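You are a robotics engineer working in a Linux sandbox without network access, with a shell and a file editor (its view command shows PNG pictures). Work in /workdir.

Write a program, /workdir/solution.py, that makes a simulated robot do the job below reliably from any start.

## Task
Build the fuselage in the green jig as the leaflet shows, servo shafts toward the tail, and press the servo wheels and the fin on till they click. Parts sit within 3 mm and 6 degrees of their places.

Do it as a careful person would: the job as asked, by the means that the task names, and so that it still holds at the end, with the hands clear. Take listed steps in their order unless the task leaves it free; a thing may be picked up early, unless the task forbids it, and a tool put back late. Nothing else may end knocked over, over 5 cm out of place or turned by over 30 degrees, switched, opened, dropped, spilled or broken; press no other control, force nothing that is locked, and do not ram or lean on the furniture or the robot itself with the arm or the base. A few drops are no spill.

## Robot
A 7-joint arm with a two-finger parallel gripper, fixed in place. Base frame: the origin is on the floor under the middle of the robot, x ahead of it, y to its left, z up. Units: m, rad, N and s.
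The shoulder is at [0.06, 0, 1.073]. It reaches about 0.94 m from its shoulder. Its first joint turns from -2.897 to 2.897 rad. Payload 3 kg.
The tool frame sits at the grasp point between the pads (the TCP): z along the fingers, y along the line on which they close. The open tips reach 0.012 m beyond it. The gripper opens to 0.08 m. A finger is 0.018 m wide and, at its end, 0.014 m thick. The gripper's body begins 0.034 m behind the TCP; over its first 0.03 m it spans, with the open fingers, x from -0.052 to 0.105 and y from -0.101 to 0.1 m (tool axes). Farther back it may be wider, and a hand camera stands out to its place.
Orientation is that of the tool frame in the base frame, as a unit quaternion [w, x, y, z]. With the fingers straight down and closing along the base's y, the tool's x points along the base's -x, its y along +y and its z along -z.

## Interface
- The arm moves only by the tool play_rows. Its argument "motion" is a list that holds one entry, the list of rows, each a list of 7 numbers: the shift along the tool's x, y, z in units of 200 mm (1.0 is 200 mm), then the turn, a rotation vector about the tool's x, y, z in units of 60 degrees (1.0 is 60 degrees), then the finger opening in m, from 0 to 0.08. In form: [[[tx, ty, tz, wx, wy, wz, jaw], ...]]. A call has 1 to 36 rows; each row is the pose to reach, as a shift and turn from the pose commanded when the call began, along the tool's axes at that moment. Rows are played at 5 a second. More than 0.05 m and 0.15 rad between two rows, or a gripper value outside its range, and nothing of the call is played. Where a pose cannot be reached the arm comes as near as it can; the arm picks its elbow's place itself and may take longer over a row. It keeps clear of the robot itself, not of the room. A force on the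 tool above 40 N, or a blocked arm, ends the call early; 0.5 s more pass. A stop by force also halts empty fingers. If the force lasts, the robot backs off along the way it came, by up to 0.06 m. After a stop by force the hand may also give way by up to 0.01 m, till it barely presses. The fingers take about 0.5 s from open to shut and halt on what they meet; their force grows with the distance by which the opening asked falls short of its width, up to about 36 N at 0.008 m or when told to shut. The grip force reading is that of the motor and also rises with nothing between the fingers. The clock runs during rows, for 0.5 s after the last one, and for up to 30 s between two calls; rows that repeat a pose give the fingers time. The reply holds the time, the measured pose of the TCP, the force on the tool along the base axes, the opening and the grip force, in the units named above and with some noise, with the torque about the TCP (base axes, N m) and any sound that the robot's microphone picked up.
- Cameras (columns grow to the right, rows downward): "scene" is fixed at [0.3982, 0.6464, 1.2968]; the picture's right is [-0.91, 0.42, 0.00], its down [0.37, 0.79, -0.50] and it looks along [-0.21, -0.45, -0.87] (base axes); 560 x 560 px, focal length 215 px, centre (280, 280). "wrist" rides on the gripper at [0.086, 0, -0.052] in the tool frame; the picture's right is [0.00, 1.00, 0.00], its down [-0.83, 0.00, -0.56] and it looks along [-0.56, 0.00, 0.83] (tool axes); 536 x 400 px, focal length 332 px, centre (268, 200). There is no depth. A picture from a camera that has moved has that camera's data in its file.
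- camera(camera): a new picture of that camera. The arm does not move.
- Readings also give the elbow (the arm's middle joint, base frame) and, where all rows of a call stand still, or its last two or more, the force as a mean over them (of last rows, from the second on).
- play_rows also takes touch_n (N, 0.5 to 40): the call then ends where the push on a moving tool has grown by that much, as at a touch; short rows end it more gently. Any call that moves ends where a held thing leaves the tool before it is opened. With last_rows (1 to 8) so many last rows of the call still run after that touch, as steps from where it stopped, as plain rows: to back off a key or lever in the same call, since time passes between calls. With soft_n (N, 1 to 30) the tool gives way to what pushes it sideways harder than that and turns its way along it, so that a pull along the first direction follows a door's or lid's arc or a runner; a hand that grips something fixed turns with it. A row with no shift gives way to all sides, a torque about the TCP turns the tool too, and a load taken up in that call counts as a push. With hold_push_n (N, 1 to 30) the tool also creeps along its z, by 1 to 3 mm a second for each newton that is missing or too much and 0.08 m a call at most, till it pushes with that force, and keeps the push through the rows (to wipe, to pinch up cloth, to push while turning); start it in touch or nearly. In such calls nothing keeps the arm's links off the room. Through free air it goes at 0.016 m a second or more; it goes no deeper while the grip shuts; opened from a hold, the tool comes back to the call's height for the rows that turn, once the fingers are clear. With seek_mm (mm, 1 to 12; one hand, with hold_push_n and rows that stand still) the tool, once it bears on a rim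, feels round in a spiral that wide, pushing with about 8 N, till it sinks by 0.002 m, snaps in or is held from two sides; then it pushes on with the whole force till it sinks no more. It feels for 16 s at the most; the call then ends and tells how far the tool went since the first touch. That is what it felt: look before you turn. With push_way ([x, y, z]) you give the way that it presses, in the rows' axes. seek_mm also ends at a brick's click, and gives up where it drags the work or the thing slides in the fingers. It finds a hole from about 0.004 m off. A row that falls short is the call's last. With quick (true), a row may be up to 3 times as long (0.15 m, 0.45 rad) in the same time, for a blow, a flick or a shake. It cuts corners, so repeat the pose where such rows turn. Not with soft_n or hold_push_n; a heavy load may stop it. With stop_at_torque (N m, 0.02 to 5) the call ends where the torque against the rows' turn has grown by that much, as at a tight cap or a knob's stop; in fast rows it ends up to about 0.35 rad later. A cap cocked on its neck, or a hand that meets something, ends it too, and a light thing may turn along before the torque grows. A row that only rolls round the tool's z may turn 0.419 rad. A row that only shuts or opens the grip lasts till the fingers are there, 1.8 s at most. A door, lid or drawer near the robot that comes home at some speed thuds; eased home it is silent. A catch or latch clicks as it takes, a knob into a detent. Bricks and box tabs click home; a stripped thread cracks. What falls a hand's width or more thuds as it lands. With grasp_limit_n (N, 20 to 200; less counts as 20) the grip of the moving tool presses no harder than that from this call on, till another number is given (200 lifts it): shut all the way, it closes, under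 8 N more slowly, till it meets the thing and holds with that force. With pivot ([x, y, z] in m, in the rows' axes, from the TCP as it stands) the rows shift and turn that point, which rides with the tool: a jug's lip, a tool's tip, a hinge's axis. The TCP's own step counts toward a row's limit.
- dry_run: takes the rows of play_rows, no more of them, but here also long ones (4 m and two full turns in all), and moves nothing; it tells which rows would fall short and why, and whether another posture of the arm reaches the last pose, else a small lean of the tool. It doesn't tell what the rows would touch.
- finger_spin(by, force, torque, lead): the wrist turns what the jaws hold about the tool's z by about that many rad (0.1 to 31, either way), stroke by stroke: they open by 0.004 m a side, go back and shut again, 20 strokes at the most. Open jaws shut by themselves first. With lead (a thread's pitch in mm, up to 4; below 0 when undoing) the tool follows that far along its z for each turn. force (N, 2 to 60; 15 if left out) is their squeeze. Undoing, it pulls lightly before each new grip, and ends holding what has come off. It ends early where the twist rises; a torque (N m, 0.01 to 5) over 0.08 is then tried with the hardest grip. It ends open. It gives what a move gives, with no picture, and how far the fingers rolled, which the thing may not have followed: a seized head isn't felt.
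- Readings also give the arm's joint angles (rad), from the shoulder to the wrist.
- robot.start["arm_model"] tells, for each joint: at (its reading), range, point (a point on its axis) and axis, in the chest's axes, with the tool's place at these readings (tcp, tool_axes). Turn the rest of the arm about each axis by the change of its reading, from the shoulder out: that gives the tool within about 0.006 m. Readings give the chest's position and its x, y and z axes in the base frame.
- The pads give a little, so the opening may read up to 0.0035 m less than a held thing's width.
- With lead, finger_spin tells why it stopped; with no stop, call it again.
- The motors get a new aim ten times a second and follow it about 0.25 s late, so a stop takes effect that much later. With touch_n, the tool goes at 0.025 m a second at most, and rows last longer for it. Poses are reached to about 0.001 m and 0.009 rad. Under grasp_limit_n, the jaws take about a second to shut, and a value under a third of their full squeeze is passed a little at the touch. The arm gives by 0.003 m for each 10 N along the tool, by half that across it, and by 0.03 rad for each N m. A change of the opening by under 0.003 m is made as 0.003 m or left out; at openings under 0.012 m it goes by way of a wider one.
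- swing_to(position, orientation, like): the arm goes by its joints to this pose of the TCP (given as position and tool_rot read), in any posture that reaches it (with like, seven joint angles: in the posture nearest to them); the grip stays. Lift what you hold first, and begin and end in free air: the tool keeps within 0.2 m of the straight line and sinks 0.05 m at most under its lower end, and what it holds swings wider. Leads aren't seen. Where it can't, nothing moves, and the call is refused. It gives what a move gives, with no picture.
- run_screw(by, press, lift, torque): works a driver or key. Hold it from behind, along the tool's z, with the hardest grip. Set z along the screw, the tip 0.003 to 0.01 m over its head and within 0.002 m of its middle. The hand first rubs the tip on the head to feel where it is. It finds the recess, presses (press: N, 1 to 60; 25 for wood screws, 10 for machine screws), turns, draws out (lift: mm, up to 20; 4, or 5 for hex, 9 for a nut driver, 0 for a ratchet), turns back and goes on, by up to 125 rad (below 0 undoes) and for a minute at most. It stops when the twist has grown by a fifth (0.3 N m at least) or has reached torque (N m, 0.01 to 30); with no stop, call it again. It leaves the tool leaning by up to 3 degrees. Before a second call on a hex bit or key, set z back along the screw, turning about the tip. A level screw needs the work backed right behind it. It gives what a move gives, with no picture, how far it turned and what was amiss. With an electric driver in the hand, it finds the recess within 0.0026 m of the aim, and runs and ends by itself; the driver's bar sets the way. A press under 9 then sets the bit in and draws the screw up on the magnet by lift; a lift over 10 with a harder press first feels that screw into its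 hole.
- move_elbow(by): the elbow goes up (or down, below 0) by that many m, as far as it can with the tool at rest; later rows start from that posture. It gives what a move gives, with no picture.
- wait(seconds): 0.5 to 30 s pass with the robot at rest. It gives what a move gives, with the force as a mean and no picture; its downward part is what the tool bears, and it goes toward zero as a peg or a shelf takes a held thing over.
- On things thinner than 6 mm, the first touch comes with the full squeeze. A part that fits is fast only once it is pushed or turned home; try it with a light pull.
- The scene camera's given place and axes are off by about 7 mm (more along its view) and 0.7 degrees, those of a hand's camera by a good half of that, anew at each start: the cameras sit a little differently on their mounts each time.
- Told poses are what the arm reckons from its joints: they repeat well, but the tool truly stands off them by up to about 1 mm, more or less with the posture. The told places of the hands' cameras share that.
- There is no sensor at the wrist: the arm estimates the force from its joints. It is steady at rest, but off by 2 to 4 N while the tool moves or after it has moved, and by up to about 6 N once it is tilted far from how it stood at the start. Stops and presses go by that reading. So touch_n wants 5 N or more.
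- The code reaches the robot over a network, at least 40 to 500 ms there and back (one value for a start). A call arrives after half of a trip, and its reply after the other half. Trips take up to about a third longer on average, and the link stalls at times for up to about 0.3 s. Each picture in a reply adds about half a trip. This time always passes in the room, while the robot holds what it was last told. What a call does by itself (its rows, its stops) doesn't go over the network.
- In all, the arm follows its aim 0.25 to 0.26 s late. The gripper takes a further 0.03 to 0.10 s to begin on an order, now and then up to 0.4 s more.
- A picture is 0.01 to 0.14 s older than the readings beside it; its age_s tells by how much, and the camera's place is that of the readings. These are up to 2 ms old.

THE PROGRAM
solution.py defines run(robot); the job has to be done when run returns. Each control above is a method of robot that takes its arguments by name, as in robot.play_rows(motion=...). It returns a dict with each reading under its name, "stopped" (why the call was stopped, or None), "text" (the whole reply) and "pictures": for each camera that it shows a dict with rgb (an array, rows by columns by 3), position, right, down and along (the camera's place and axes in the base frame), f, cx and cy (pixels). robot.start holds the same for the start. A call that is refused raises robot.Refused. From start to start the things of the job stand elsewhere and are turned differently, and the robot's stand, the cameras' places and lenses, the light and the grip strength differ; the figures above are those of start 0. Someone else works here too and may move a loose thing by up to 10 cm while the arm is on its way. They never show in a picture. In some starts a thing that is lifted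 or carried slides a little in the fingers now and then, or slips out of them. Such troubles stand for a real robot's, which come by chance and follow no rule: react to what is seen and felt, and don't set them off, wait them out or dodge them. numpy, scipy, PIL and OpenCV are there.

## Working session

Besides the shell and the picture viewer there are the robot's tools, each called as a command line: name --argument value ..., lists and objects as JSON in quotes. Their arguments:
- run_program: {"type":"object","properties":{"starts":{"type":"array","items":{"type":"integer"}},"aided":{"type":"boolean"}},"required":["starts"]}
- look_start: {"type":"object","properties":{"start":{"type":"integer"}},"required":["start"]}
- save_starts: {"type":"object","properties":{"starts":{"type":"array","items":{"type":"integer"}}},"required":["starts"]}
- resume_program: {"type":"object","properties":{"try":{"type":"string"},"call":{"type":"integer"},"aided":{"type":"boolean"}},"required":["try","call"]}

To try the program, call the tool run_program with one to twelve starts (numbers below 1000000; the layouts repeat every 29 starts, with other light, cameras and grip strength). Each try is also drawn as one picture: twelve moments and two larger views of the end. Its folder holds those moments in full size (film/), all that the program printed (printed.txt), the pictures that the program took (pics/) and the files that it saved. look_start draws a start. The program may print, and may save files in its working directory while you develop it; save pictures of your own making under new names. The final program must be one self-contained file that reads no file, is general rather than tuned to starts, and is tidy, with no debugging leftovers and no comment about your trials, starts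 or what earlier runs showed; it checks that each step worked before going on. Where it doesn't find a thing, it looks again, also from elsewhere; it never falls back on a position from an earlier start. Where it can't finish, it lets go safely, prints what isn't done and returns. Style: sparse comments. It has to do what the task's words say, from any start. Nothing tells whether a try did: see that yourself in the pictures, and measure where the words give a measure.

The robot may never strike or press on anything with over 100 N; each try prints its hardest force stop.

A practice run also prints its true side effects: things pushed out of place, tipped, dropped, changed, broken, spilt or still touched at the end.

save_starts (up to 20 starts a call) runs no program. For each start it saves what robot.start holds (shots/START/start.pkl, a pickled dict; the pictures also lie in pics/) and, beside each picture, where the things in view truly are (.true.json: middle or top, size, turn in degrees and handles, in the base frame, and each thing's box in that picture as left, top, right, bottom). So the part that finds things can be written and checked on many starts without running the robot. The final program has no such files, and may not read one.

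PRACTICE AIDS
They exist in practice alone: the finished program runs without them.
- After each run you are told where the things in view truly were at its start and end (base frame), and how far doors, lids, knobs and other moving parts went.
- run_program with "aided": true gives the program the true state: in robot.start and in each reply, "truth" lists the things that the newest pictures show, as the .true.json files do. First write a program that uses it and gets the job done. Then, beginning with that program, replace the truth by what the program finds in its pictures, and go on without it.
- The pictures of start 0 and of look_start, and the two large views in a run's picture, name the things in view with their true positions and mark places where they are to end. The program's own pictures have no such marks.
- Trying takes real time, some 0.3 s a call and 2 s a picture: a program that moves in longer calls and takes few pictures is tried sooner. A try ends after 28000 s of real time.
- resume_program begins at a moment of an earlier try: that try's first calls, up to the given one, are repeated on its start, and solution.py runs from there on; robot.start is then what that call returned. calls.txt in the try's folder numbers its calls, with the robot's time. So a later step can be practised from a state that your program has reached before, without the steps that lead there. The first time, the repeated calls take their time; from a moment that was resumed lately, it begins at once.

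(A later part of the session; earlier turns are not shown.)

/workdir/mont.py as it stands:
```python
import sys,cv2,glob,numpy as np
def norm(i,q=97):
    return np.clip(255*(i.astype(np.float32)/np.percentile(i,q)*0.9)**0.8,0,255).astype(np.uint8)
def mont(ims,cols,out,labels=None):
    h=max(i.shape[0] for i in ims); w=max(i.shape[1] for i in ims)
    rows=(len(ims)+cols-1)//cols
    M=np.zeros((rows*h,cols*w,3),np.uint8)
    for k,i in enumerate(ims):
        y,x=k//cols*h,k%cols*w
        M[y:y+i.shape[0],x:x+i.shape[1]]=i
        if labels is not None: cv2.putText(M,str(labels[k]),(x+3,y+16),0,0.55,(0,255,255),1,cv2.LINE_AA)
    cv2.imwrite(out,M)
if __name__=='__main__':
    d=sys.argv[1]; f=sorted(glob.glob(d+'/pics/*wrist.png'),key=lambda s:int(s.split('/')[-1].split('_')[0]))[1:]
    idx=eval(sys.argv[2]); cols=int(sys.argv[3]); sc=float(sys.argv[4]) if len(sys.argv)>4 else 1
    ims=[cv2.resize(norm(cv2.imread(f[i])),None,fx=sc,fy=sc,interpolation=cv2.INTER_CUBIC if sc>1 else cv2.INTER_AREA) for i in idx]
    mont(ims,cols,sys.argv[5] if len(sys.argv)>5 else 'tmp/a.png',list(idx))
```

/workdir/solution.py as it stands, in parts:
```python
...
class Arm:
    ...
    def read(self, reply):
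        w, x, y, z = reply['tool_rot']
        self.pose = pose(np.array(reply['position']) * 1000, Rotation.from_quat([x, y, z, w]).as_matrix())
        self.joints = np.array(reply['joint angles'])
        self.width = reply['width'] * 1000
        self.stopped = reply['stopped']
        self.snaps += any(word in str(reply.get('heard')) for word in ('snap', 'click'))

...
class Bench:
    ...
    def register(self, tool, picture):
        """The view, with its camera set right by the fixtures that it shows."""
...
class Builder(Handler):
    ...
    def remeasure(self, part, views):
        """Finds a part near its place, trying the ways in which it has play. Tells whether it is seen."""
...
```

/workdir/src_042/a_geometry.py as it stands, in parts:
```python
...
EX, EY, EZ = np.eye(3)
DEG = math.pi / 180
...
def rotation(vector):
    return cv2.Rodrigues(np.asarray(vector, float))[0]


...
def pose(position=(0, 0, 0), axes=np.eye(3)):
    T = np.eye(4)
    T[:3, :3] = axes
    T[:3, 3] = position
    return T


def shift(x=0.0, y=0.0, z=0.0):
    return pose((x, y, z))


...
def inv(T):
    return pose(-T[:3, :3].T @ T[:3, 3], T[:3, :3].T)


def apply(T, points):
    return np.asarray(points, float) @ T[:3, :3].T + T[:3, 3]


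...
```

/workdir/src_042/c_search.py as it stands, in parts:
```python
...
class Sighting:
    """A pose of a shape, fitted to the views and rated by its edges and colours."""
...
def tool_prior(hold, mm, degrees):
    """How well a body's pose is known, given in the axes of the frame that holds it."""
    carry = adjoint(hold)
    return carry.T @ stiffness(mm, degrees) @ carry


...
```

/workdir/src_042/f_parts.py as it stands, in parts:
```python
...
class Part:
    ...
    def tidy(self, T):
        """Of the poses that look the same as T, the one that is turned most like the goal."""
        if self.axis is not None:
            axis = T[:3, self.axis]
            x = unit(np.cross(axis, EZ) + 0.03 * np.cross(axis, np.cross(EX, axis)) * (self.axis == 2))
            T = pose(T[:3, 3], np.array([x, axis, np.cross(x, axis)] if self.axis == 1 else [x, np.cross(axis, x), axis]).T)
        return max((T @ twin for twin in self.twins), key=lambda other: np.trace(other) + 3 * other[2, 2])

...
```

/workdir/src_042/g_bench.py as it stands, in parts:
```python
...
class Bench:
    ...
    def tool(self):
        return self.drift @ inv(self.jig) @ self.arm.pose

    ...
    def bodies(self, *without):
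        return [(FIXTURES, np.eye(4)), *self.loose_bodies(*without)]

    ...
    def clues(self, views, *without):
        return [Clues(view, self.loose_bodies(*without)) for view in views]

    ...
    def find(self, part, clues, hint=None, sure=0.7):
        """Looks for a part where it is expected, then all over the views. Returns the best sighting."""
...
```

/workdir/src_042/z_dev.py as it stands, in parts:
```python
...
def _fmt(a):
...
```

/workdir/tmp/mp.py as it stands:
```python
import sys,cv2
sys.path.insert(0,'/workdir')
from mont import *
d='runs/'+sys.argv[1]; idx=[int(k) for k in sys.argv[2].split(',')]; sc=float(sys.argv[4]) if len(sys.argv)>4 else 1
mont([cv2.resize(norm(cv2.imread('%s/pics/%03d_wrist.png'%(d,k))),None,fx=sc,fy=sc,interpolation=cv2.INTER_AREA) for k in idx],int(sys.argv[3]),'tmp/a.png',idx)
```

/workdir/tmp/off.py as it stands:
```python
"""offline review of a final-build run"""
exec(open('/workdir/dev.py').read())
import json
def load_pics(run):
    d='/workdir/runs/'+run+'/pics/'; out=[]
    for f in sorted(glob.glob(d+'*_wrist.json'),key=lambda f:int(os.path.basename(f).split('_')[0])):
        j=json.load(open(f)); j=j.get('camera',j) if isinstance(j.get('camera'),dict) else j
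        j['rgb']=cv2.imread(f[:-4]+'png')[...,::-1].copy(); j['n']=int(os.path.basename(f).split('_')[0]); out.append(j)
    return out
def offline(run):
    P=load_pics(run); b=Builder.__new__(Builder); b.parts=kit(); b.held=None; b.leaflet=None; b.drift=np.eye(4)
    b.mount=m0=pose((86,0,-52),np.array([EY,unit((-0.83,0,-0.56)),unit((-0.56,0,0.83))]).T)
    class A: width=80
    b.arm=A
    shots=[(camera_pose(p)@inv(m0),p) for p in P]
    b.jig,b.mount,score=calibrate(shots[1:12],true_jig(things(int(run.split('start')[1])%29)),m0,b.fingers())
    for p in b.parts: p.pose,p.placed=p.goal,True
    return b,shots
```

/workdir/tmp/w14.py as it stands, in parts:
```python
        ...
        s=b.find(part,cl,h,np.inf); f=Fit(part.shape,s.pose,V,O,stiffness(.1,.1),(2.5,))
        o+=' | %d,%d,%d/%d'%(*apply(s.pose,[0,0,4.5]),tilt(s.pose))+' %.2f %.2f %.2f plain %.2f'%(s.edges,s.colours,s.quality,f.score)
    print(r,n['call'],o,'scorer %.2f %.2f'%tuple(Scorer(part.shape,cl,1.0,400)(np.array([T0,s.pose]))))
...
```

View /workdir/tmp/a.png

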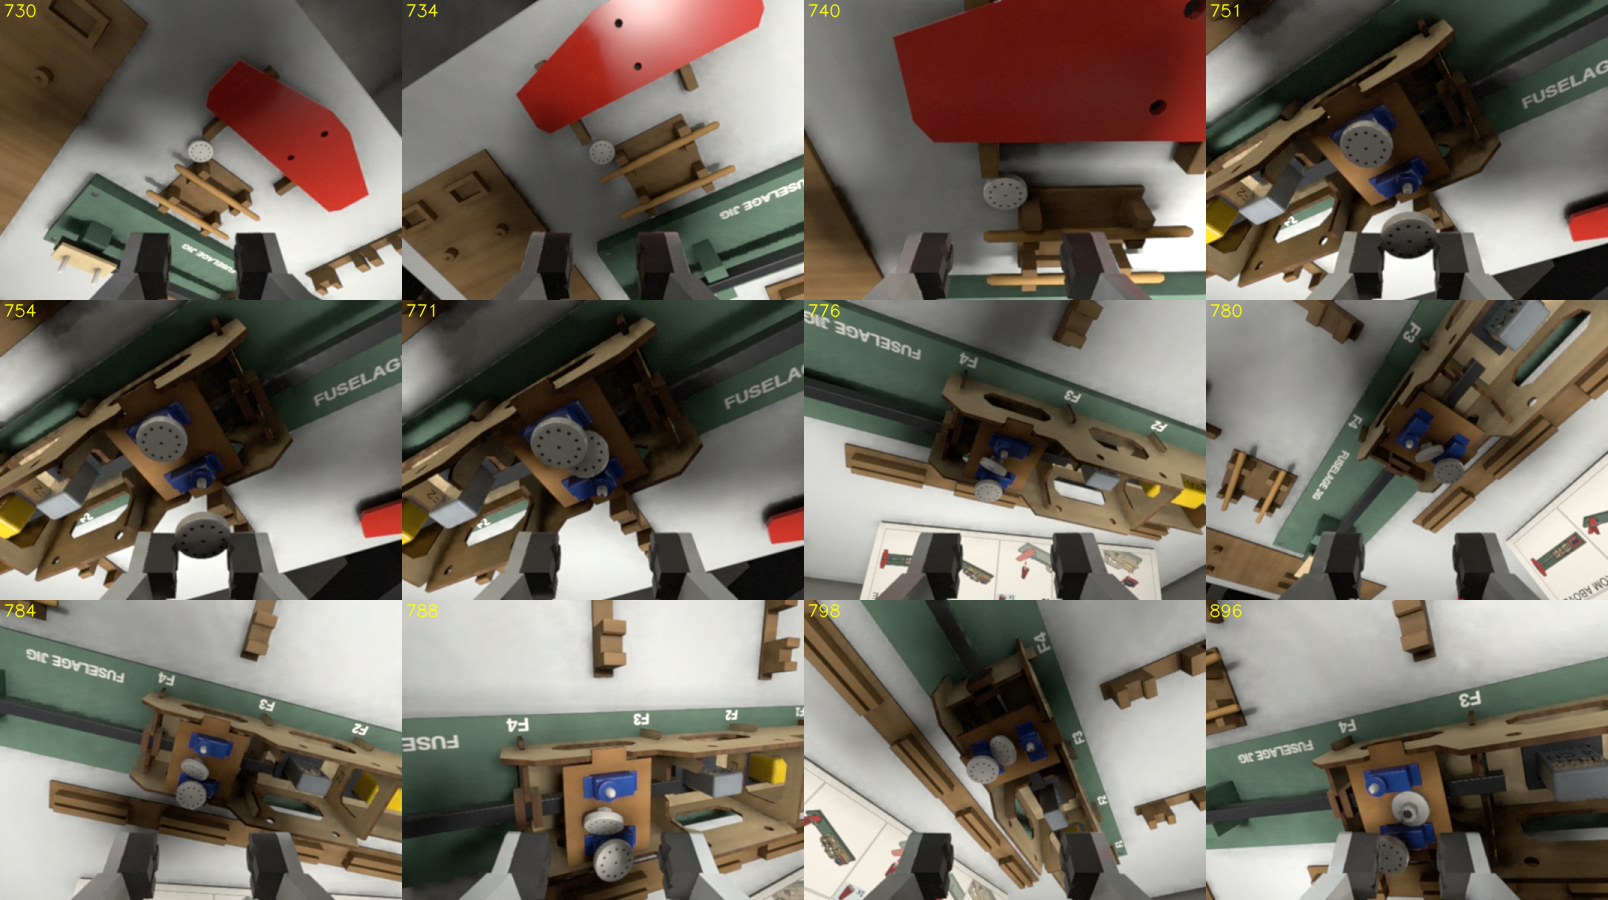

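```bash
cd /workdir && export OMP_NUM_THREADS=1 PYTHONWARNINGS=ignore && python3 build.py >/dev/null; cp final_042.py solution.py; cat > tmp/o2.py <<'EOF'
exec(open('/workdir/tmp/off.py').read())
b,shots=offline(sys.argv[1]); b.arm.width=18
log=lambda *a: print(*map(_fmt,a)) if a[0]=='check' else None
print([s[1]['n'] for s in shots[-60:]])
views=[b.register(*s) for s in shots[-6:]]
for k in (0,1,18): b.remeasure(b.parts[k],views); b.remeasure(b.parts[k],views)
EOF
(python3 tmp/o2.py 042_start263 > tmp/s1.txt & python3 tmp/o2.py 042_start277 > tmp/s2.txt; wait); cat tmp/s1.txt tmp/s2.txt; sed -n 150,384p src/c_search.py
```

```text
[953, 956, 968, 971, 974, 977, 987, 1001, 1015, 1023, 1029, 1034, 1037, 1041, 1047, 1061, 1077, 1088, 1091, 1098, 1102, 1105, 1109, 1115, 1125, 1128, 1136, 1140, 1144, 1148, 1154, 1164, 1167, 1171, 1180, 1185, 1188, 1192, 1196, 1199, 1203, 1206, 1210, 1213, 1217, 1220, 1224, 1227, 1231, 1235, 1239, 1242, 1246, 1249, 1254, 1257, 1261, 1264, 1268, 1271]
check battery 0.35 -0.53 [-1.9 2.4 0.7|0.0 -0.0 -0.0]
check battery 0.35 -0.53 [-1.9 2.4 0.7|0.0 -0.0 -0.0]
check receiver 0.57 0.59 [-0.1 -0.1 -0.6|-0.0 -0.0 0.1]
check receiver 0.57 0.59 [-0.1 -0.1 -0.6|-0.0 -0.0 0.1]
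check fin 0.63 0.17 [-0.2 -0.4 0.1|0.0 -0.5 -0.5]
check fin 0.63 0.17 [-0.2 -0.4 0.1|0.0 -0.5 -0.5]
[1276, 1280, 1283, 1287, 1293, 1304, 1307, 1313, 1320, 1323, 1327, 1333, 1344, 1347, 1360, 1365, 1368, 1371, 1374, 1377, 1382, 1386, 1389, 1393, 1398, 1413, 1427, 1434, 1440, 1445, 1449, 1453, 1457, 1461, 1465, 1468, 1471, 1474, 1479, 1483, 1487, 1492, 1496, 1500, 1504, 1507, 1510, 1513, 1518, 1522, 1526, 1530, 1534, 1538, 1542, 1545, 1548, 1551, 1556, 1560]
check battery 0.45 -0.53 [-4.1 3.3 0.7|-0.0 0.1 0.0]
check battery 0.54 -0.50 [-4.6 3.6 1.0|-0.0 0.1 0.0]
check receiver 0.48 0.62 [-0.3 0.9 -0.7|0.0 0.3 -0.1]
check receiver 0.49 0.63 [-0.3 0.9 -0.7|0.1 0.5 -0.1]
check fin 0.67 0.19 [-3.9 -0.3 0.6|0.7 -0.3 -0.7]
check fin 0.67 0.19 [-4.0 -0.4 0.6|0.6 -0.2 -0.6]
            tx, ty = tx - x[:, n:] * tz, ty - y[:, n:] * tz
            slant = ((tx * tx - ty * ty) * flat[cell[:, n:] + depth - 2]
                     + 2 * tx * ty * flat[cell[:, n:] + depth - 1]) / (np.hypot(tx, ty) + 1e-6)
            one, other = facing[:, n:2 * n] > 0, facing[:, 2 * n:] > 0
            weight = ((one != other) + (one & other) * self.sharp) / n
            edges = weight.sum(1) * weakest(weight, slant, tx + 1j * ty, 0.03) if self.all_round else (weight * slant).sum(1)
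            total[shown] += 4 * (colour * np.maximum(facing[:, :n], 0)).mean(1) + 2.5 * edges
            views[shown] += (colour != 0).mean(1)
        return total / (views + 0.7)


def proposals(shape, clues, count, on_table=False):
    """Random resting poses that put the shape over pixels of its own paint."""
    names, areas = np.unique(shape.skin_paint, return_counts=True)
    paint = names[areas.argmax()]
    odds = [np.maximum(cv2.blur(c.evidence(paint), (2, 2)) - 0.3, 0) * (c.labels < len(PAINTS)) * (not on_table)
            + 0.01 * (1 - c.outlines) * (c.labels == 0) * np.linalg.norm(c.slant, axis=2) ** 2 for c in clues]
    odds = [o.ravel() + 1e-9 for o in odds]
    source = RANDOM.choice(len(clues), count, p=unit(np.sqrt([float(o.sum()) for o in odds])) ** 2)
    faces = np.array([(0, 0, 0)] * 9 + [(1, 0, 0), (-1, 0, 0)] * 2 + [(0, 1, 0), (0, -1, 0), (2, 0, 0)]) * math.pi / 2
    lean = RANDOM.normal(size=(count, 3)) * (0.4, 0.4, 0) * RANDOM.choice([0, 0, 0.3, 1], (count, 1))
    axes = (Rotation.from_rotvec(RANDOM.uniform(0, 2 * math.pi, (count, 1)) * EZ) * Rotation.from_rotvec(lean)
            * Rotation.from_rotvec(RANDOM.choice(faces, count))).as_matrix()
    poses = np.tile(np.eye(4), (count, 1, 1))
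    poses[:, :3, :3] = axes
    rest = np.where(RANDOM.random(count) < 0.85, RANDOM.choice([0, 0, 4, 4, 8, 16], count), RANDOM.uniform(0, 80, count))
    poses[:, 2, 3] = rest * (not on_table) - (axes[:, 2] @ shape.corners.T).min(1)
    spots = np.einsum('nij,nj->ni', axes, RANDOM.choice(shape.skin[shape.skin_paint == paint], count))
    for k, (clue, chance) in enumerate(zip(clues, odds)):
        mine = source == k
        cells = np.searchsorted(np.cumsum(chance, dtype=float), RANDOM.random(mine.sum()) * chance.sum(dtype=float))
        pixels = np.c_[cells % clue.labels.shape[1], cells // clue.labels.shape[1]] * 2 + 0.5
        heights = (poses[mine, 2, 3] + spots[mine, 2])[:, None]
        poses[mine, :2, 3] = (clue.view.at_height(pixels, heights) - spots[mine])[:, :2]
    middles = place_all(poses, shape.middle[None])[:, 0, :2]
    return poses[((middles > TABLE.low[:2]) & (middles < TABLE.high[:2])).all(1)]


def climb(shape, poses, clues, level=False, all_round=False):
    """Improves the best of many poses by ever smaller random steps, and returns the few that lead."""
    half = (shape.high - shape.low) / 2
    arms = np.sqrt((half ** 2).sum() - half ** 2) + 4
    pace = min(6.0, 2.5 + half.max() / 20)
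    scorer = Scorer(shape, clues, 0.6 * pace, 48, all_round)
    scores = scorer(poses)
    for k, (kept, tries, size) in enumerate([(120, 10, 1), (60, 14, 1), (36, 20, 0.8), (24, 24, 0.6), (16, 30, 0.45),
                                             (12, 36, 0.3), (8, 40, 0.2), (8, 40, 0.15)]):
        if k == 3:
            scorer = Scorer(shape, clues, 1.0, 150, all_round)
        poses = poses[np.argsort(-scores)[:kept]]
        steps = RANDOM.normal(size=(len(poses), tries, 6)) * (RANDOM.random((len(poses), tries, 6)) < 0.5) * pace * size
        steps[:, 0] = 0
        steps = steps.reshape(-1, 6)
        children = np.repeat(poses, tries, 0)
        middles = place_all(children, shape.middle[None])[:, 0] + steps[:, :3] * (1, 1, 0.6 * (not level))
        if level:
            children[:, :3, :3] = Rotation.from_rotvec(steps[:, 5:] / arms[2] * EZ).as_matrix() @ children[:, :3, :3]
        else:
            children[:, :3, :3] = children[:, :3, :3] @ Rotation.from_rotvec(steps[:, 3:] / arms).as_matrix()
        children[:, :3, 3] = middles - children[:, :3, :3] @ shape.middle
        scores = scorer(children).reshape(-1, tries)
        poses, scores = children[np.arange(len(poses)) * tries + scores.argmax(1)], scores.max(1)
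    order = np.argsort(-scores)
    return poses[order], scores[order]


CUBE_TURNS = [pose(axes=R) for R in Rotation.create_group('O').as_matrix()]


def agreement(shape, T, clues, others):
    """From -1 to 1: how well the colours in the views go with the shape at this pose."""
    picks = np.arange(0, len(shape.skin), 1 + len(shape.skin) // 500)
    points, normals, paints = apply(T, shape.skin[picks]), shape.skin_normal[picks] @ T[:3, :3].T, shape.skin_paint[picks]
    total, area = 0.0, 1.0
    for clue in clues:
        facing = (unit(clue.view.camera[:3, 3] - points) * normals).sum(1)
        shown = facing > 0.25
        shown[shown] = clue.view.visible(points[shown], [(shape, T), *others])
        for paint in set(paints[shown]):
            mine = shown & (paints == paint)
            total += facing[mine] @ sample(clue.evidence(paint), clue.view.project(points[mine]) / 2 - 0.25)
            area += facing[mine].sum()
    return total / area


def best_views(clues, shape, T, count=4):
    """The views that show most of a body, and from nearest."""
    points = apply(T, shape.skin[::1 + len(shape.skin) // 40])

    def worth(clue):
        return clue.view.visible(points, []).mean() ** 2 / np.linalg.norm(clue.view.camera[:3, 3] - points.mean(0))

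    return sorted([c for c in clues if worth(c) > 0], key=worth)[-count:]


class Sighting:
    """A pose of a shape, fitted to the views and rated by its edges and colours."""

    def __init__(self, shape, guess, clues, others, prior=None, reaches=(5, 3, 2.5), held=False):
        fit = Fit(shape, guess, [c.view for c in clues], others, prior, reaches)
        self.pose, self.prior, self.edges = fit.pose, prior, fit.score * fit.samples / (fit.samples + 5)
        self.colours = agreement(shape, fit.pose, clues, others)
        if shape.white and fit.samples and not held:
            # White hardly shows on the table, so its outline may be faint, but has to go all round.
            seen = sum(t.weight.sum() * weakest(t.weight, t.fit, t.along @ (1, 1j), 3) for t in fit.traces)
            self.edges = math.sqrt(max(seen, 0) / (fit.samples + 10))
            self.colours = min(self.colours, self.edges)
        self.quality = self.edges + 0.4 * self.colours

    @property
    def found(self):
        return self.quality > 0.42 and self.edges > 0.24 and self.colours > -0.15


def tool_prior(hold, mm, degrees):
    """How well a body's pose is known, given in the axes of the frame that holds it."""
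    carry = adjoint(hold)
    return carry.T @ stiffness(mm, degrees) @ carry


def levelled(shape, T):
    """The pose turned about the shape's middle so that it lies on its nearest face."""
    k = np.abs(T[2, :3]).argmax()
    up = T[:3, k] * np.sign(T[2, k])
    middle = apply(T, shape.middle)
    return pose(middle, rotation(unit(np.cross(up, EZ)) * math.acos(min(up[2], 1)))) @ shift(*-middle) @ T


def rested(shape, T, room):
    """The pose lying flat on what is under it, or None where that is not level ground."""
    T = levelled(shape, T)
    points = apply(T, shape.cloud)
    bottom = points[:, 2].min()
    ground = room.height(points[points[:, 2] < bottom + 0.5], 2)
    level = np.median(ground)
    return shift(z=level - bottom) @ T if abs(level - bottom) < 9 and (np.abs(ground - level) < 0.3).mean() > 0.55 else None


def misplacement(shape, T, others, room):
    """Roughly in mm: how far a pose floats over all else, or is sunk into it."""
    picks = slice(0, None, 1 + len(shape.skin) // 150)
    core = apply(T, shape.skin[picks] - 1.3 * shape.skin_normal[picks])
    sunk = np.any([other.contains(apply(inv(place), core)) for other, place in others], 0).mean()
    floating, lowest = room.gap([T], shape.cloud, 3)[0], apply(T, shape.corners)[:, 2].min()
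    return max(floating - 2, 0) + max(-lowest - 1.5, 0) + 30 * sunk


def lengthwise(shape, T, clues):
    """The best pose along the length of a rod, whose edges say little about that."""
    size = shape.high - shape.low
    if np.sort(size)[1] > size.max() / 10:
        return T
    poses = np.array([T @ shift(*step * (size == size.max())) for step in np.arange(-45, 46, 1.5)])
    return poses[(Scorer(shape, clues, 0.7, 1500)(poses) - 0.0005 * np.abs(np.arange(-30, 31))).argmax()]


def settle(shape, guesses, clues, others, room):
    """The best sighting near one of the guesses. Lying flat and being upright count in its favour."""
    ranked = []
    for guess in guesses:
        near = best_views(clues, shape, guess, 5)
        guess = lengthwise(shape, guess, near)
        free = Sighting(shape, guess, near, others, stiffness(3, 8))
        ranked.append((0, free))
        flat = rested(shape, free.pose, room) if (shape.high - shape.low).max() < 90 else None
        if flat is not None:
            prior = tool_prior(pose(axes=flat[:3, :3]), (3, 3, 0.12), (0.25, 0.25, 8))
            ranked.append((0.07, Sighting(shape, flat, near, others, prior, (8, 4, 2.5))))
    for _, seen in ranked:
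        seen.quality -= 0.025 * misplacement(shape, seen.pose, others, room)
    return max(ranked, key=lambda entry: entry[0] + entry[1].quality + 0.03 * entry[1].pose[2, 2])[1]


def label_upright(shape, T, views, others):
    """From -1 to 1: how clearly the bold heading of a box's label is toward its top."""
    x, y, z = shape.high
    u, v = np.meshgrid(np.arange(3 - x, x - 3, 0.4), np.linspace(3 - z, z - 3, int(5 * z)))
    band = np.sign(v) * (np.abs(v) > z - 14)
    lead, total = 0.0, 0.004
    for view, sign in itertools.product(views, (-1, 1)):
        points = apply(T, np.dstack([u, np.full(u.shape, sign * y), v]))
        facing = sign * unit(view.camera[:3, 3] - T[:3, 3]) @ T[:3, 1]
        if facing > 0.2:
            shown = view.visible(points.reshape(-1, 3), others).reshape(u.shape)
            light = np.log(sample(view.smooth[..., 1], view.project(points)) + 10)
            ink = cv2.morphologyEx(light, cv2.MORPH_BLACKHAT, np.ones((1, 13))) * (shown & shown[::-1]) * facing
            lead, total = lead + (ink * band).mean(), total + (ink * band ** 2).mean()
    return lead / total


def dots_shown(T, views, others):
    """Above 0 where a wheel's dotted face is seen as the pose has it, below 0 where its hub is seen instead."""
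    radii, angles = np.array([2.5, 3.5, 4.5, 5.5, 7.5, 8, 8.5])[:, None], np.arange(96) * math.pi / 48
    votes = []
    for view in views:
        facing = unit(view.camera[:3, 3] - T[:3, 3]) @ T[:3, 2]
        face = np.full((7, 96), 7.25 + 1.75 * np.sign(facing))
        points = apply(T, np.dstack([radii * np.cos(angles), radii * np.sin(angles), face]))
        shown = view.visible(points.reshape(-1, 3), others).reshape(face.shape)
        if abs(facing) > 0.45 and shown.mean() > 0.4:
            light = np.log(sample(view.smooth[..., 1], view.project(points)) + 10)
            light = (light - np.median(light[shown])) * shown / shown.mean()
            dots = np.abs((light[4:] * np.exp(12j * angles)).mean(1)).max()
            votes.append(facing * (dots - 0.4 * np.abs(light[:4]).mean()))
    return np.mean(votes or [0])


def search(shape, clues, others, room, hints=()):
    """The best sighting of a shape anywhere in the views."""
    poses, _ = climb(shape, np.array([*proposals(shape, clues, 5000), *hints] or [np.eye(4)]), clues)
    about = [shift(*shape.middle) @ R @ shift(*-shape.middle) for R in CUBE_TURNS]
    near = best_views(clues, shape, poses[0], 5)
    turned = np.array([poses[0] @ R for R in about])
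    upright, _ = climb(shape, turned[turned[:, 2, 2] > 0.5], near)
    turned, _ = climb(shape, turned, near)
    leaders = []
    for T in [*hints, *turned[:3], upright[0], *poses[:3]]:
        if all(max(apart(T, other)) > 3 for other in leaders):
            leaders.append(T)
    return settle(shape, leaders, clues, others, room)


def search_table(shape, faces, clues, others, room):
    """The best sighting of a white shape on the bare table, where only its outline shows."""
    poses, leaders = proposals(shape, clues, 15000, True), []
    for _ in range(3):
        best = climb(shape, np.array([*poses, np.eye(4)]), clues, all_round=True)[0][0]
        near, middle = best_views(clues, shape, best, 5), apply(best, shape.middle)
        poses = poses[np.linalg.norm(poses[:, :3, 3] - middle, axis=1) > 25]
        for face in faces:
            T = face @ shift(*-shape.middle)
            T = shift(z=-apply(T, shape.corners)[:, 2].min()) @ T
            turned = np.array([shift(*middle[:2]) @ turn(EZ, yaw) @ T for yaw in range(0, 360, 15)])
            leaders.append(climb(shape, turned, near, level=True)[0][0])
    return settle(shape, leaders, clues, others, room)
```

```bash
cd /workdir && python3 tmp/mp.py 042_start277 1440,1445,1449,1453,1457,1474,1479,1483,1487,1556 4 0.75; sed -n '1355,1385p' runs/042_start277/calls.txt | tr '\n' ';'
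```

```text
1355 2227.2 s play_rows;1356 2228.3 s play_rows;1357 2229.7 s play_rows;1358 2231.6 s play_rows;1359 2233.0 s play_rows;1360 2234.3 s play_rows;1361 2236.1 s swing_to;1362 2237.9 s swing_to;1363 2239.0 s wait;1364 2239.1 s camera;1365 2240.9 s play_rows;1366 2243.8 s play_rows;1367 2244.6 s play_rows;1368 2246.6 s play_rows;1369 2248.5 s swing_to;1370 2249.5 s wait;1371 2249.6 s camera;1372 2251.4 s play_rows;1373 2254.4 s play_rows;1374 2255.2 s play_rows;1375 2257.2 s play_rows;1376 2258.2 s wait;1377 2258.3 s camera;1378 2260.5 s swing_to;1379 2262.5 s swing_to;1380 2264.5 s swing_to;1381 2265.6 s wait;1382 2265.6 s camera;1383 2268.1 s swing_to;1384 2269.8 s swing_to;1385 2270.9 s wait;
```

View /workdir/tmp/a.png

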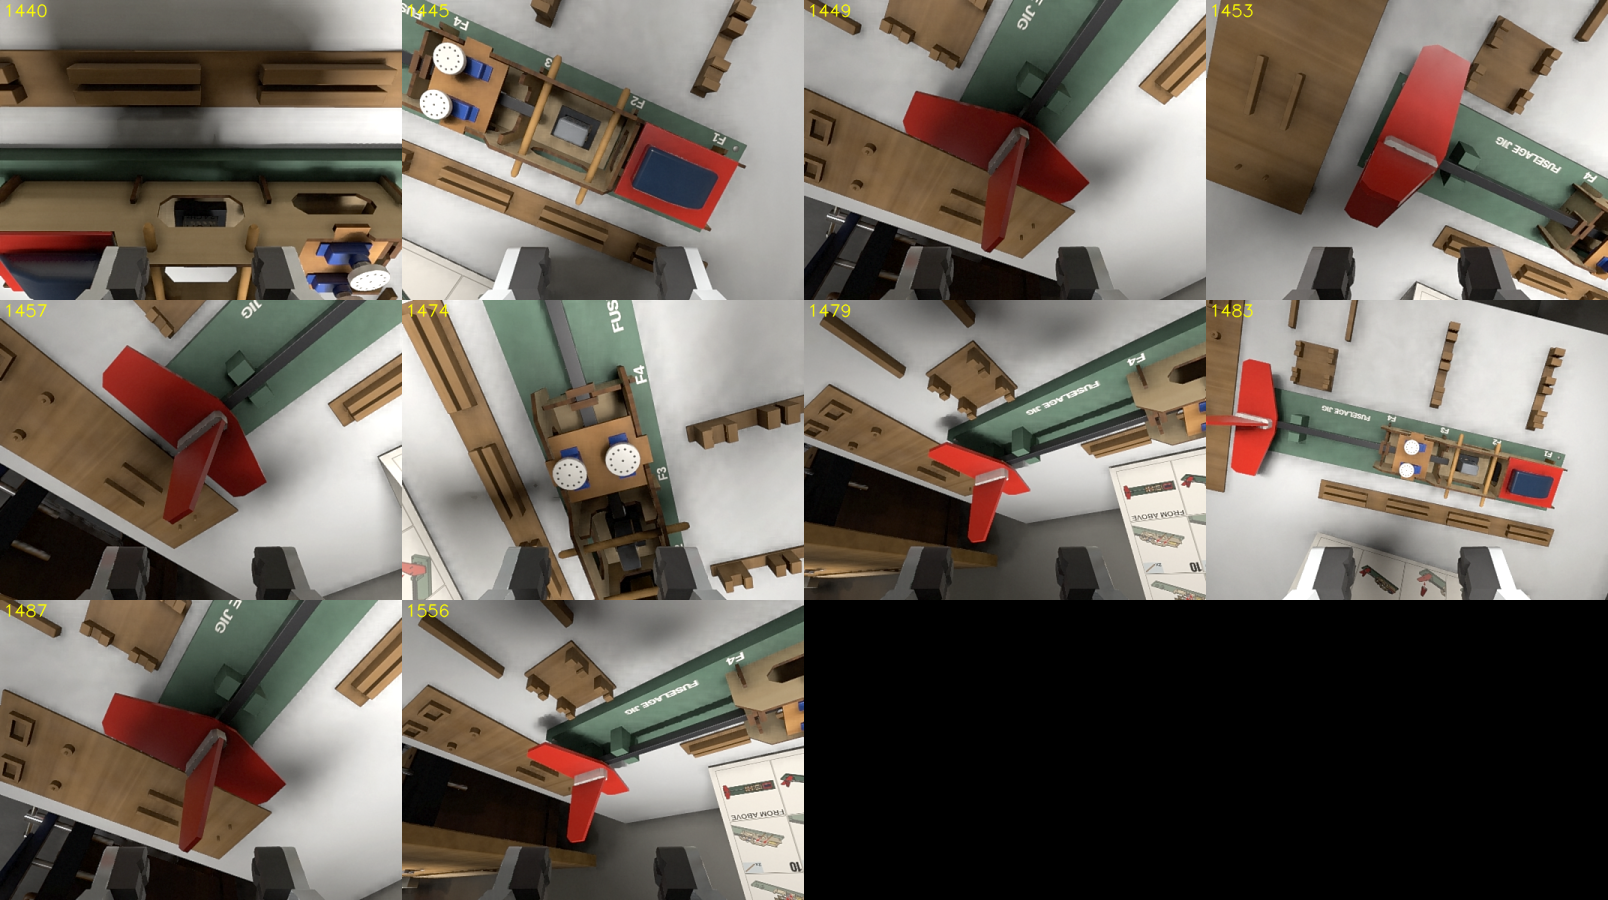

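```bash
cd /workdir && export OMP_NUM_THREADS=1 PYTHONWARNINGS=ignore; cat > tmp/o3.py <<'EOF'
exec(open('/workdir/tmp/off.py').read())
b,shots=offline('042_start277'); S={s[1]['n']:s for s in shots}
log=lambda *a: print(*map(_fmt,a)) if a[0] in('check','drift') else None
b.arm.width=42
for ns in ((1449,1453),(1453,1457),(1487,1492),(1479,1483),(1479,),(1483,),(1556,1560)):
    print(ns); views=[b.register(*S[n]) for n in ns]
    for k in (17,18): b.parts[k].pose=b.parts[k].goal; b.remeasure(b.parts[k],views)
EOF
cat > tmp/o4.py <<'EOF'
exec(open('/workdir/tmp/off.py').read())
b,shots=offline('042_start286'); S={s[1]['n']:s for s in shots}
log=lambda *a: print(*map(_fmt,a)) if a[0] in('find','  firm','  pivot','flipped') else None
for p in b.parts[13:]: p.pose=None; p.placed=False
for p in b.parts[14:16]+b.parts[17:]: p.pose=p.stands[0]
w=b.parts[13]
b.arm.width=35
views=[b.register(*S[n]) for n in (730,734,740)]
seen=b.find(w,b.clues(views[:2],w)); print(_fmt(seen.pose))
seen=b.find(w,b.clues(views,w)); print(_fmt(seen.pose))
b.arm.width=20
P0=w.pose; w.pose=None
for n in (751,754):
    v=b.register(*S[n]); tool=b.drift@inv(b.jig)@S[n][0]; print(n,'tool',_fmt(tool),'goal in tool',_fmt(inv(tool)@w.goal))
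    cl=b.clues([v]); out=[]
    for pitch in range(-40,41,10):
      for dz in (-4,0,4):
        T=pose(apply(tool,(0,0,6+dz))-7*EZ,np.eye(3)); T=pose(apply(T,(0,0,7)),rotation(pitch*DEG*tool[:3,1]))@shift(z=-7)
        s=Sighting(w.shape,T,cl,b.bodies(),tool_prior(inv(tool)@T,(3,0.6,3),(1,10,1)),(6,4,2.5),held=True); out.append(s)
    for s in sorted(out,key=lambda s:-s.edges)[:4]: print('   %.2f %.2f'%(s.edges,s.colours),_fmt(w.tidy(s.pose)),'axis',s.pose[:3,2].round(2),'in tool',apply(inv(tool)@s.pose,(0,0,7.2)).round(1))
b.arm.width=35
for ns in ((776,780),(784,788),(892,896),(888,892)):
    views=[b.register(*S[n]) for n in ns]; w.pose=None
    seen=b.find(w,b.clues(views,w),shift(230,0,63)); print(ns,seen.pose[:3,2].round(2))
EOF
(python3 tmp/o3.py > tmp/s1.txt 2>&1 & python3 tmp/o4.py > tmp/s2.txt 2>&1; wait); cat tmp/s1.txt tmp/s2.txt
```

```text
(1449, 1453)
drift [-0.3 0.4 0.2|0.0 -0.1 0.0] 0.71 569.60
drift [-0.1 0.2 0.1|-0.0 0.0 0.1] 0.69 717.89
check tailplane 0.71 0.65 [-0.3 -0.2 0.2|0.0 -0.8 -0.5]
check fin 0.67 0.13 [-0.8 -0.5 0.9|-0.0 0.1 -0.5]
(1453, 1457)
drift [-0.1 0.2 0.1|-0.0 0.0 0.1] 0.69 715.91
drift [-0.3 0.1 0.1|-0.0 -0.1 0.0] 0.72 484.46
check tailplane 0.79 0.64 [-0.3 -0.1 0.0|-0.1 0.5 -0.4]
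check fin 0.68 0.15 [-0.8 -0.5 0.7|-0.0 0.1 -0.6]
(1487, 1492)
drift [-0.3 0.5 0.1|-0.0 -0.1 0.0] 0.70 591.06
drift [0.0 0.1 -0.1|-0.0 0.0 0.1] 0.70 728.61
check tailplane 0.72 0.66 [-0.3 -0.2 0.2|0.0 -0.8 -0.5]
check fin 0.65 0.12 [-0.3 -0.2 -0.1|-0.2 0.3 -0.6]
(1479, 1483)
drift [0.0 0.0 0.0|0.0 0.0 0.0] 0.69 756.83
drift [0.4 -0.0 -0.1|0.0 0.2 -0.1] 0.71 775.92
check tailplane 0.62 0.72 [1.2 1.3 -3.3|-1.0 -1.2 -1.0]
check fin 0.65 0.22 [-3.9 -0.4 0.6|0.7 -0.4 -0.7]
(1479,)
drift [0.0 0.0 0.0|0.0 0.0 0.0] 0.70 768.37
check tailplane 0.75 0.67 [-2.2 1.2 -1.0|0.1 -0.7 0.2]
check fin 0.75 0.25 [-4.2 -0.6 0.6|0.3 -0.1 -0.6]
(1483,)
drift [0.4 -0.0 -0.1|0.0 0.2 -0.1] 0.71 774.92
check tailplane 0.74 0.73 [0.4 0.1 -0.9|-0.1 1.0 -0.4]
check fin 0.63 0.15 [-0.1 -0.1 -0.1|0.2 -0.7 -0.4]
(1556, 1560)
drift [0.0 0.0 0.0|0.0 0.0 0.0] 0.69 760.28
drift [0.4 -0.1 0.1|0.0 0.1 -0.1] 0.71 772.85
check tailplane 0.61 0.73 [0.9 1.0 -2.8|-0.7 -1.3 -0.8]
check fin 0.67 0.21 [-3.9 -0.3 0.6|0.7 -0.3 -0.7]
find servo wheel (439.8 -156.1 -1.0|86.1 2.3 1.2) 0.18 -0.07 0.15 2
(439.8 -156.1 -1.0|86.1 2.3 1.2)
find servo wheel (485.9 -170.4 25.0|134.3 -0.0 -180.0) 0.08 0.08 0.11 3
(485.9 -170.4 25.0|134.3 -0.0 -180.0)
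751 tool (231.5 -16.7 118.7|60.0 0.1 -179.9) goal in tool (-0.7 -0.7 44.7|60.0 0.1 -180.0)
   0.26 0.03 (232.8 -14.4 100.7|-7.8 -3.8 8.8) axis [-0.09 -0.14  0.99] in tool [ 1.4 -0.1 10.9]
   0.22 0.01 (232.1 -14.1 101.5|-2.8 -7.1 14.2) axis [-0.13 -0.24  0.96] in tool [ 0.7 -0.7 10.2]
   0.21 0.01 (231.1 -18.9 110.9|-0.3 12.5 -20.9) axis [0.2  0.36 0.91] in tool [0.9 0.7 1.2]
   0.19 0.01 (229.8 -20.6 110.1|-2.3 15.4 -26.8) axis [0.25 0.44 0.86] in tool [-0.5  0.5  2.3]
754 tool (231.3 -16.8 122.4|60.0 0.1 -179.9) goal in tool (-0.5 -0.5 48.4|60.0 0.1 -179.9)
   0.28 0.01 (233.0 -13.7 105.0|-7.5 -3.6 8.4) axis [-0.08 -0.14  0.99] in tool [ 2.4 -0.1 10.3]
   0.21 0.01 (232.7 -13.2 112.8|-7.2 -18.4 37.0) axis [-0.33 -0.57  0.76] in tool [-0.9 -0.5  4.2]
   0.21 0.01 (232.9 -14.5 105.2|-4.9 -6.2 12.8) axis [-0.12 -0.21  0.97] in tool [ 1.1  0.2 10.2]
   0.18 0.01 (232.2 -15.6 116.1|5.6 3.4 -4.5) axis [0.05 0.08 1.  ] in tool [ 2.1  0.2 -0.8]
find servo wheel (229.2 -0.1 65.3|-15.1 8.7 -41.1) 0.64 0.64 0.89 2
(776, 780) [0.28 0.61 0.74]
find servo wheel (-33.6 189.4 -3.0|-16.2 1.0 6.8) 0.47 0.02 0.43 2
(784, 788) [-0.02 -0.12  0.99]
flipped
find servo wheel (218.8 0.8 71.0|17.9 -0.0 -180.0) 0.60 0.60 0.85 2
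(892, 896) [ 0.  0. -1.]
flipped
find servo wheel (218.8 0.8 71.1|-157.7 -0.0 180.0) 0.63 0.63 0.88 2
(888, 892) [-0.  0. -1.]
```

```bash
cd /workdir
grep -h "slipped" runs/03[4-9]_*/printed.txt runs/042_*/printed.txt | sort | uniq -c | sort -rn; grep -l "wheel slipped" runs/03[4-9]_*/printed.txt runs/042_*/printed.txt; ls runs | cut -d_ -f1 | uniq -c | tail -12 | tr '\n' ' '; echo; for f in runs/03[3-7]_*/log.txt; do awk -v f=$f '/ plan servo wheel/{w=1;line=$0;n=0;next} / plan /{w=0} w&&/ bore /{s=s" "$3} w&&/ check /{print f,s; s="";w=0}' $f; done | awk '{$1="";print}' | sort | uniq -c | sort -rn
```

```text
     19 Setback: the servo wheel slipped out of the fingers
     14 Setback: the servo slipped out of the fingers
     11 Setback: the forked former slipped out of the fingers
     10 Setback: the firewall slipped out of the fingers
      8 Setback: the window former slipped out of the fingers
      8 Setback: the servo plate slipped out of the fingers
      7 Setback: the low former slipped out of the fingers
      6 Setback: the side slipped out of the fingers
      6 Setback: the battery slipped out of the fingers
      5 Setback: the receiver slipped out of the fingers
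      3 Setback: the tailplane slipped out of the fingers
      2 Setback: the hatch slipped out of the fingers
      2 Setback: the dowel slipped out of the fingers
      1 Setback: the boom slipped out of the fingers
runs/035_start165/printed.txt
runs/035_start167/printed.txt
runs/035_start168/printed.txt
runs/035_start169/printed.txt
runs/035_start170/printed.txt
runs/035_start171/printed.txt
runs/035_start172/printed.txt
runs/035_start173/printed.txt
runs/035_start174/printed.txt
runs/035_start181/printed.txt
runs/037_start218/printed.txt
runs/038_start228/printed.txt
runs/039_start237/printed.txt
runs/042_start268/printed.txt
runs/042_start286/printed.txt
     12 031       2 032      12 033       1 034      12 035      12 036      12 037      12 038      12 039       1 040       1 041      12 042 
     44  15 20 4
     35  15 4
      1  10 3 4 10 3 4 10 3 4 15 4
      1  10 3 4 10 3 15 20 4
```

```bash
cd /workdir && grep -h " plan servo wheel" runs/03[3-7]_*/log.txt | sed 's/.*servo wheel ([^)]*) //' | awk '{print $3, $5,$6}' | sed 's/|[^ ]*//' | sort | uniq -c | sort -rn | head -30; cat src/b_models.py | sed -n 1,82p; cat src/z_dev.py
```

```text
     44 15.2 180.0) 21
     36 15.2 -180.0) 21
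      5 17.0 180.0) 21
      5 17.0 -180.0) 21
      5 16.6 180.0) 21
      4 13.3 180.0) 21
      3 17.2 180.0) 21
      2 17.2 -180.0) 21
      2 15.9 180.0) 21
      2 13.2 -180.0) 21
      1 15.9 -180.0) 21
      1 14.9 180.0) 21
      1 13.6 180.0) 21
      1 12.3 -180.0) 21
      1 11.2 -180.0) 21
      1 11.1 180.0) 21


# ---------------------------------------------------------------- the kit

SLOTS = (0, 90, 180, 270)
DOWEL_HOLES = (-28, 28)


def jig():
    slots = [rect(x - 2.9, x + 2.9, -20, 20) for x in SLOTS]
    return [Prism('green', 'z', 0, 16, rect(-30, 500, -52, 52), slots),
            *[box('floor', x + 4, x + 86, -28.5, 28.5, 16, 19) for x in SLOTS[:3]],
            Prism('black', 'z', 19, 28, rect(7, 83, -18, 18), [rect(13.2, 76.8, -11.8, 11.8)]),
            Prism('black', 'z', 19, 28, rect(115, 155, -15, 15), [rect(121.2, 148.8, -8.8, 8.8)]),
            Prism('green', 'x', 402, 418, mirrored([(20, 16), (20, 47), (7.4, 47), (5.4, 44), (5.4, 38)])),
            box('green', 453, 477, -12, 12, 16, 38, 0.8)]


def racks():
    def block(*size):
        return box('rack', *size, 0.8)

    def cradle(x0, x1, y, wide, gap, top, floor):
        outline = mirrored([(wide, 4), (wide, top), (gap, top), (gap, floor)])
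        return Prism('rack', 'x', x0, x1, np.add(outline, (y, 0)))

    solids = [block(-65, 370, 87, 123, 0, 4), block(380, 440, -135, -65, 0, 4), block(535, 665, -185, 150, 0, 4)]
    for x in (-15, 97, 209, 321):
        solids += [block(x - 38, x + 38, 95, 103.1, 4, 14), block(x - 38, x + 38, 106.9, 115, 4, 14)]
    for x in (35, 205):
        solids += [block(x - 8, x + 8, -215, -78, 0, 4), cradle(x - 8, x + 8, -98, 14, 6, 26, 20)]
        solids += [cradle(x - 8, x + 8, y, 13, 2, 20, 6) for y in (-198, -153)]
    solids += [cradle(x, x + 8, y, 11, 3.4, 20, 16) for x in (380, 432) for y in (-120, -80)]
    solids += [block(x - 4, x + 4, -220, -150, 0, 12) for x in (365, 455)]
    solids += [block(x - 3, x + 3, -10, 50, 4, 14) for x in (582, 618)]
    for x in (570, 632):
        solids += [Prism('rack', 'z', 4, 12, rect(x - 17, x + 17, -173.5, -150.5),
                         [rect(x - 12.2, x + 12.2, -168.7, -155.3)]),
                   post('rack', x, -112, 6, 4, 12, 16), post('rack', x, -112, 1.6, 12, 16, 8)]
    return solids


def former(height, paint='wood', cut=(), holes=()):
    half = [(18, 0), (18, 12), (39, 12), (39, 37), (34.5, 37), (32.8, 33), (32.8, 24), (29.2, 24),
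            (29.2, height - 5), (26.7, height), *cut]
    return [Prism(paint, 'x', -1.5, 1.5, mirrored(half), holes)]


def formers():
    return [former(55, 'ply', holes=[circle(0, 40, 7)]), former(75, holes=[octagon(-19, 19, 29, 64, 5)]),
            former(75, cut=[(20, 75), (20, 51), (16, 47), (7.5, 47), (5.3, 43), (5.3, 34)]),
            former(49, cut=[(7.5, 49), (5.3, 45), (5.3, 34)])]


def battery():
    return [box('yellow', -31, 31, -11, 11, -16, 16, 2.5)]


def receiver():
    return [box('grey', -13, 13, -8, 8, -21, 21, 1.8)]


def side():
    bottom = [(x + u, v) for x in (-135, -45, 45, 135)
              for u, v in ((-3.3, 0), (-1.8, 4), (-1.8, 12), (1.8, 12), (1.8, 4), (3.3, 0))]
    top = [(146, 0), (146, 36), (130, 50), (102.3, 50), (100.3, 47), (100.3, 43), (79.7, 43), (79.7, 47),
           (77.7, 50), (62, 50), (50, 66), (-41, 66), (-51, 45), (-146, 45), (-146, 0)]
    holes = [octagon(-28, 28, 14, 40, 8), octagon(62, 118, 12, 32, 7), *[circle(x, 56, 3.5, 10) for x in DOWEL_HOLES]]
    return [Prism('wood', 'y', -1.5, 1.5, bottom + top, holes)]


def boom():
    return [box('black', -163, 163, -5, 5, -5, 5, 0.5), box('floor', 109, 161, -12, 12, 5, 8),
            *[box('ply', x, x + 5, -9.5, 9.5, -8, 9) for x in (-67, -58)],
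            *[post('white', x, 0, 2.5, 8, 20.5, 14) for x in (120, 150)]]


def servo_plate():
    outline = mirrored([(10, -36.5), (10, -28.7), (26, -28.7), (26, 28.7), (10, 28.7), (10, 36.5)])
    return [Prism('ply', 'z', -1.5, 1.5, outline, [rect(-11.9, 11.9, y - 6.4, y + 6.4) for y in (-17, 17)])]


import os, pickle, time, glob, traceback
_ST = {'robot': None, 'pics': 0, 't0': time.time(), 'on': False}
import warnings; warnings.simplefilter('ignore')
def _fmt(a):
    if isinstance(a, np.ndarray) and a.shape == (4, 4):
        return '(%.1f %.1f %.1f|%.1f %.1f %.1f)' % (*a[:3, 3], *Rotation.from_matrix(a[:3, :3]).as_euler('ZYX', degrees=True))
    if isinstance(a, np.ndarray) and a.shape == (6,):
        return '[%.1f %.1f %.1f|%.1f %.1f %.1f]' % (*a[:3], *a[3:] / DEG)
    if isinstance(a, np.ndarray): return str(a.round(1).tolist())
    if isinstance(a, (float, np.floating)): return '%.2f' % a
    if isinstance(a, tuple): return '(' + ' '.join(map(_fmt, a)) + ')'
    return str(a).replace('\n', ' / ')
def log(*a):
    if _ST['on']:
        with open('log.txt', 'a') as f: f.write('%d %s\n' % (_ST['robot'].calls, ' '.join(map(_fmt, a))))
def note(label, bench, views, part, at=None):
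    if not _ST['on']: return
    rec = dict(label=label, call=_ST['robot'].calls, part=bench.parts.index(part), leaflet=bench.leaflet, mount=bench.mount, jig=bench.jig,
               poses=[p.pose if p is not part or at is None else at for p in bench.parts], hold=bench.hold if bench.held else None, grasped=getattr(bench, 'grasped', None), tool=bench.tool,
               views=[(cv2.imencode('.png', v.rgb)[1], v.f, v.centre, v.camera, [T for s, T in v.hand]) for v in views])
    with open('notes.pkl', 'ab') as f: pickle.dump(rec, f)
class _Spy:
    def __init__(s, robot): s.r, s.calls, s.start, s.Refused, s.clock, s.truth = robot, 0, robot.start, robot.Refused, 0, None
    def __getattr__(s, name):
        def call(**k):
            s.calls += 1
            r = getattr(s.r, name)(**k); s.clock = r.get('clock', s.clock)
            if r.get('truth') is not None:
                s.truth = r['truth']
                with open('truth.pkl', 'ab') as f: pickle.dump((s.calls, r['truth']), f)
            why = (r.get('stopped') or '').split(':', 1)[-1].split(';')[0].strip()
            why = 'TOUCH' if 'as much as was asked' in why else why[:70]
            if why or r.get('heard'): log('!!', name, why, r.get('heard') or '')
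            return r
        return call
def checkpoint(b, part):
    b.arm.rest()
    r = _ST['robot']
    log('=====', b.parts.index(part), part.name, 'clock', r.clock, 'cpu', time.process_time(), 'real', time.time() - _ST['t0'])
    st = dict(calls=r.calls, clock=r.clock, pos=b.arm.pose, kin=dict(b.arm.kinematics.__dict__), jaw=b.arm.jaw,
              bench={k: getattr(b, k) for k in ('mount', 'jig', 'drift', 'leaflet')}, parts=[(p.pose, p.placed) for p in b.parts], clicked=[p.clicked for p in b.parts])
    pickle.dump(st, open('state%04d.pkl' % r.calls, 'wb'))
    _ST['n'] = _ST.get('n', 0) + 1
    if not os.path.exists('/workdir/DROP') and _ST['n'] > 42 or time.time() - _ST['t0'] > 6000: log('GIVE UP'); raise _Stop
    if os.path.exists('/workdir/STOP') and eval(open('/workdir/STOP').read(), dict(i=b.parts.index(part), c=r.calls)): raise _Stop
_RNG = np.random.default_rng(os.getpid())
def dev_drop(b, path):
    if not os.path.exists('/workdir/DROP') or not _ST['on']: return path
    i = b.parts.index(b.held); n = _ST.setdefault('drops', {}).get(i, 0)
    if _RNG.random() >= eval(open('/workdir/DROP').read(), dict(i=i, n=n)): return path
    _ST['drops'][i] = n + 1
    k = int(_RNG.random() * (len(path) - 1)) + 1
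    high = np.flatnonzero(path[:, 2, 3] > b.told(b.taken.target @ inv(b.hold))[2, 3] + _RNG.uniform(40, 70))
    if len(high) and _RNG.random() < 0.6: k = high[0] + 1
    b.arm.follow(path[:k], touch_n=15); b.mind_grip()
    log('DROP', b.held.name, b.tool @ b.hold, 'from', b.held.cloud(b.tool @ b.hold)[:, 2].min())
    b.arm.set_jaw(b.arm.width + 5); b.arm.rest(); b.arm.set_jaw(0); b.mind_grip()
    return path[k:]
class _Stop(BaseException): pass
def restore(robot):
    spy = _ST['robot'] = _Spy(robot); _ST['on'] = True
    if robot.start.get('clock', 0) < 1: return Builder(spy)
    for f in sorted(glob.glob('/workdir/runs/*/state*.pkl'))[::-1]:
        st = pickle.load(open(f, 'rb'))
        if abs(st['clock'] - robot.start['clock']) < 1.0 and np.abs(st['pos'][:3, 3] - np.array(robot.start['position']) * 1000).max() < 0.35: break
    else: raise RuntimeError('no state')
    b = Builder.__new__(Builder); b.arm = Arm.__new__(Arm); b.arm.robot = spy; spy.calls = st['calls']
    b.arm.kinematics = Kinematics.__new__(Kinematics); b.arm.kinematics.__dict__.update(st['kin']); b.arm.snaps = 0; b.arm.read(robot.start); b.arm.jaw = st['jaw']; b.arm.aim = b.arm.pose
    b.__dict__.update(st['bench']); b.parts = kit(); b.held = b.hold = b.taken = None; b.failures, b.setbacks = [], 0
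    for p, (T, placed) in zip(b.parts, st['parts']): p.pose, p.placed = T, placed
    for p, c in zip(b.parts, st.get('clicked', [p.placed for p in b.parts])): p.clicked = c
    return b
def dev_build(b):
    if b.leaflet is None: b.take_stock(b.find_jig())
    if os.path.exists('/workdir/DROP'):
        try:
            for part in b.parts:
                b.setbacks = 0
                if any(not p.placed for p in b.parts if p.name in part.rests_on) and part.name != 'side': continue
                for _ in range(9):
                    if part.placed or b.setbacks > 3: break
                    checkpoint(b, part); b.attempt(b.advance, part)
                if not part.placed: log('FAILED', part.name)
        except _Stop: pass
        log('RESULT', [p.name for p in b.parts if not p.placed]); return True
    try: m = b.build(); log('RESULT', [p.name for p in m]); print('RESULT', [p.name for p in m])
    except _Stop: pass
    return True
```

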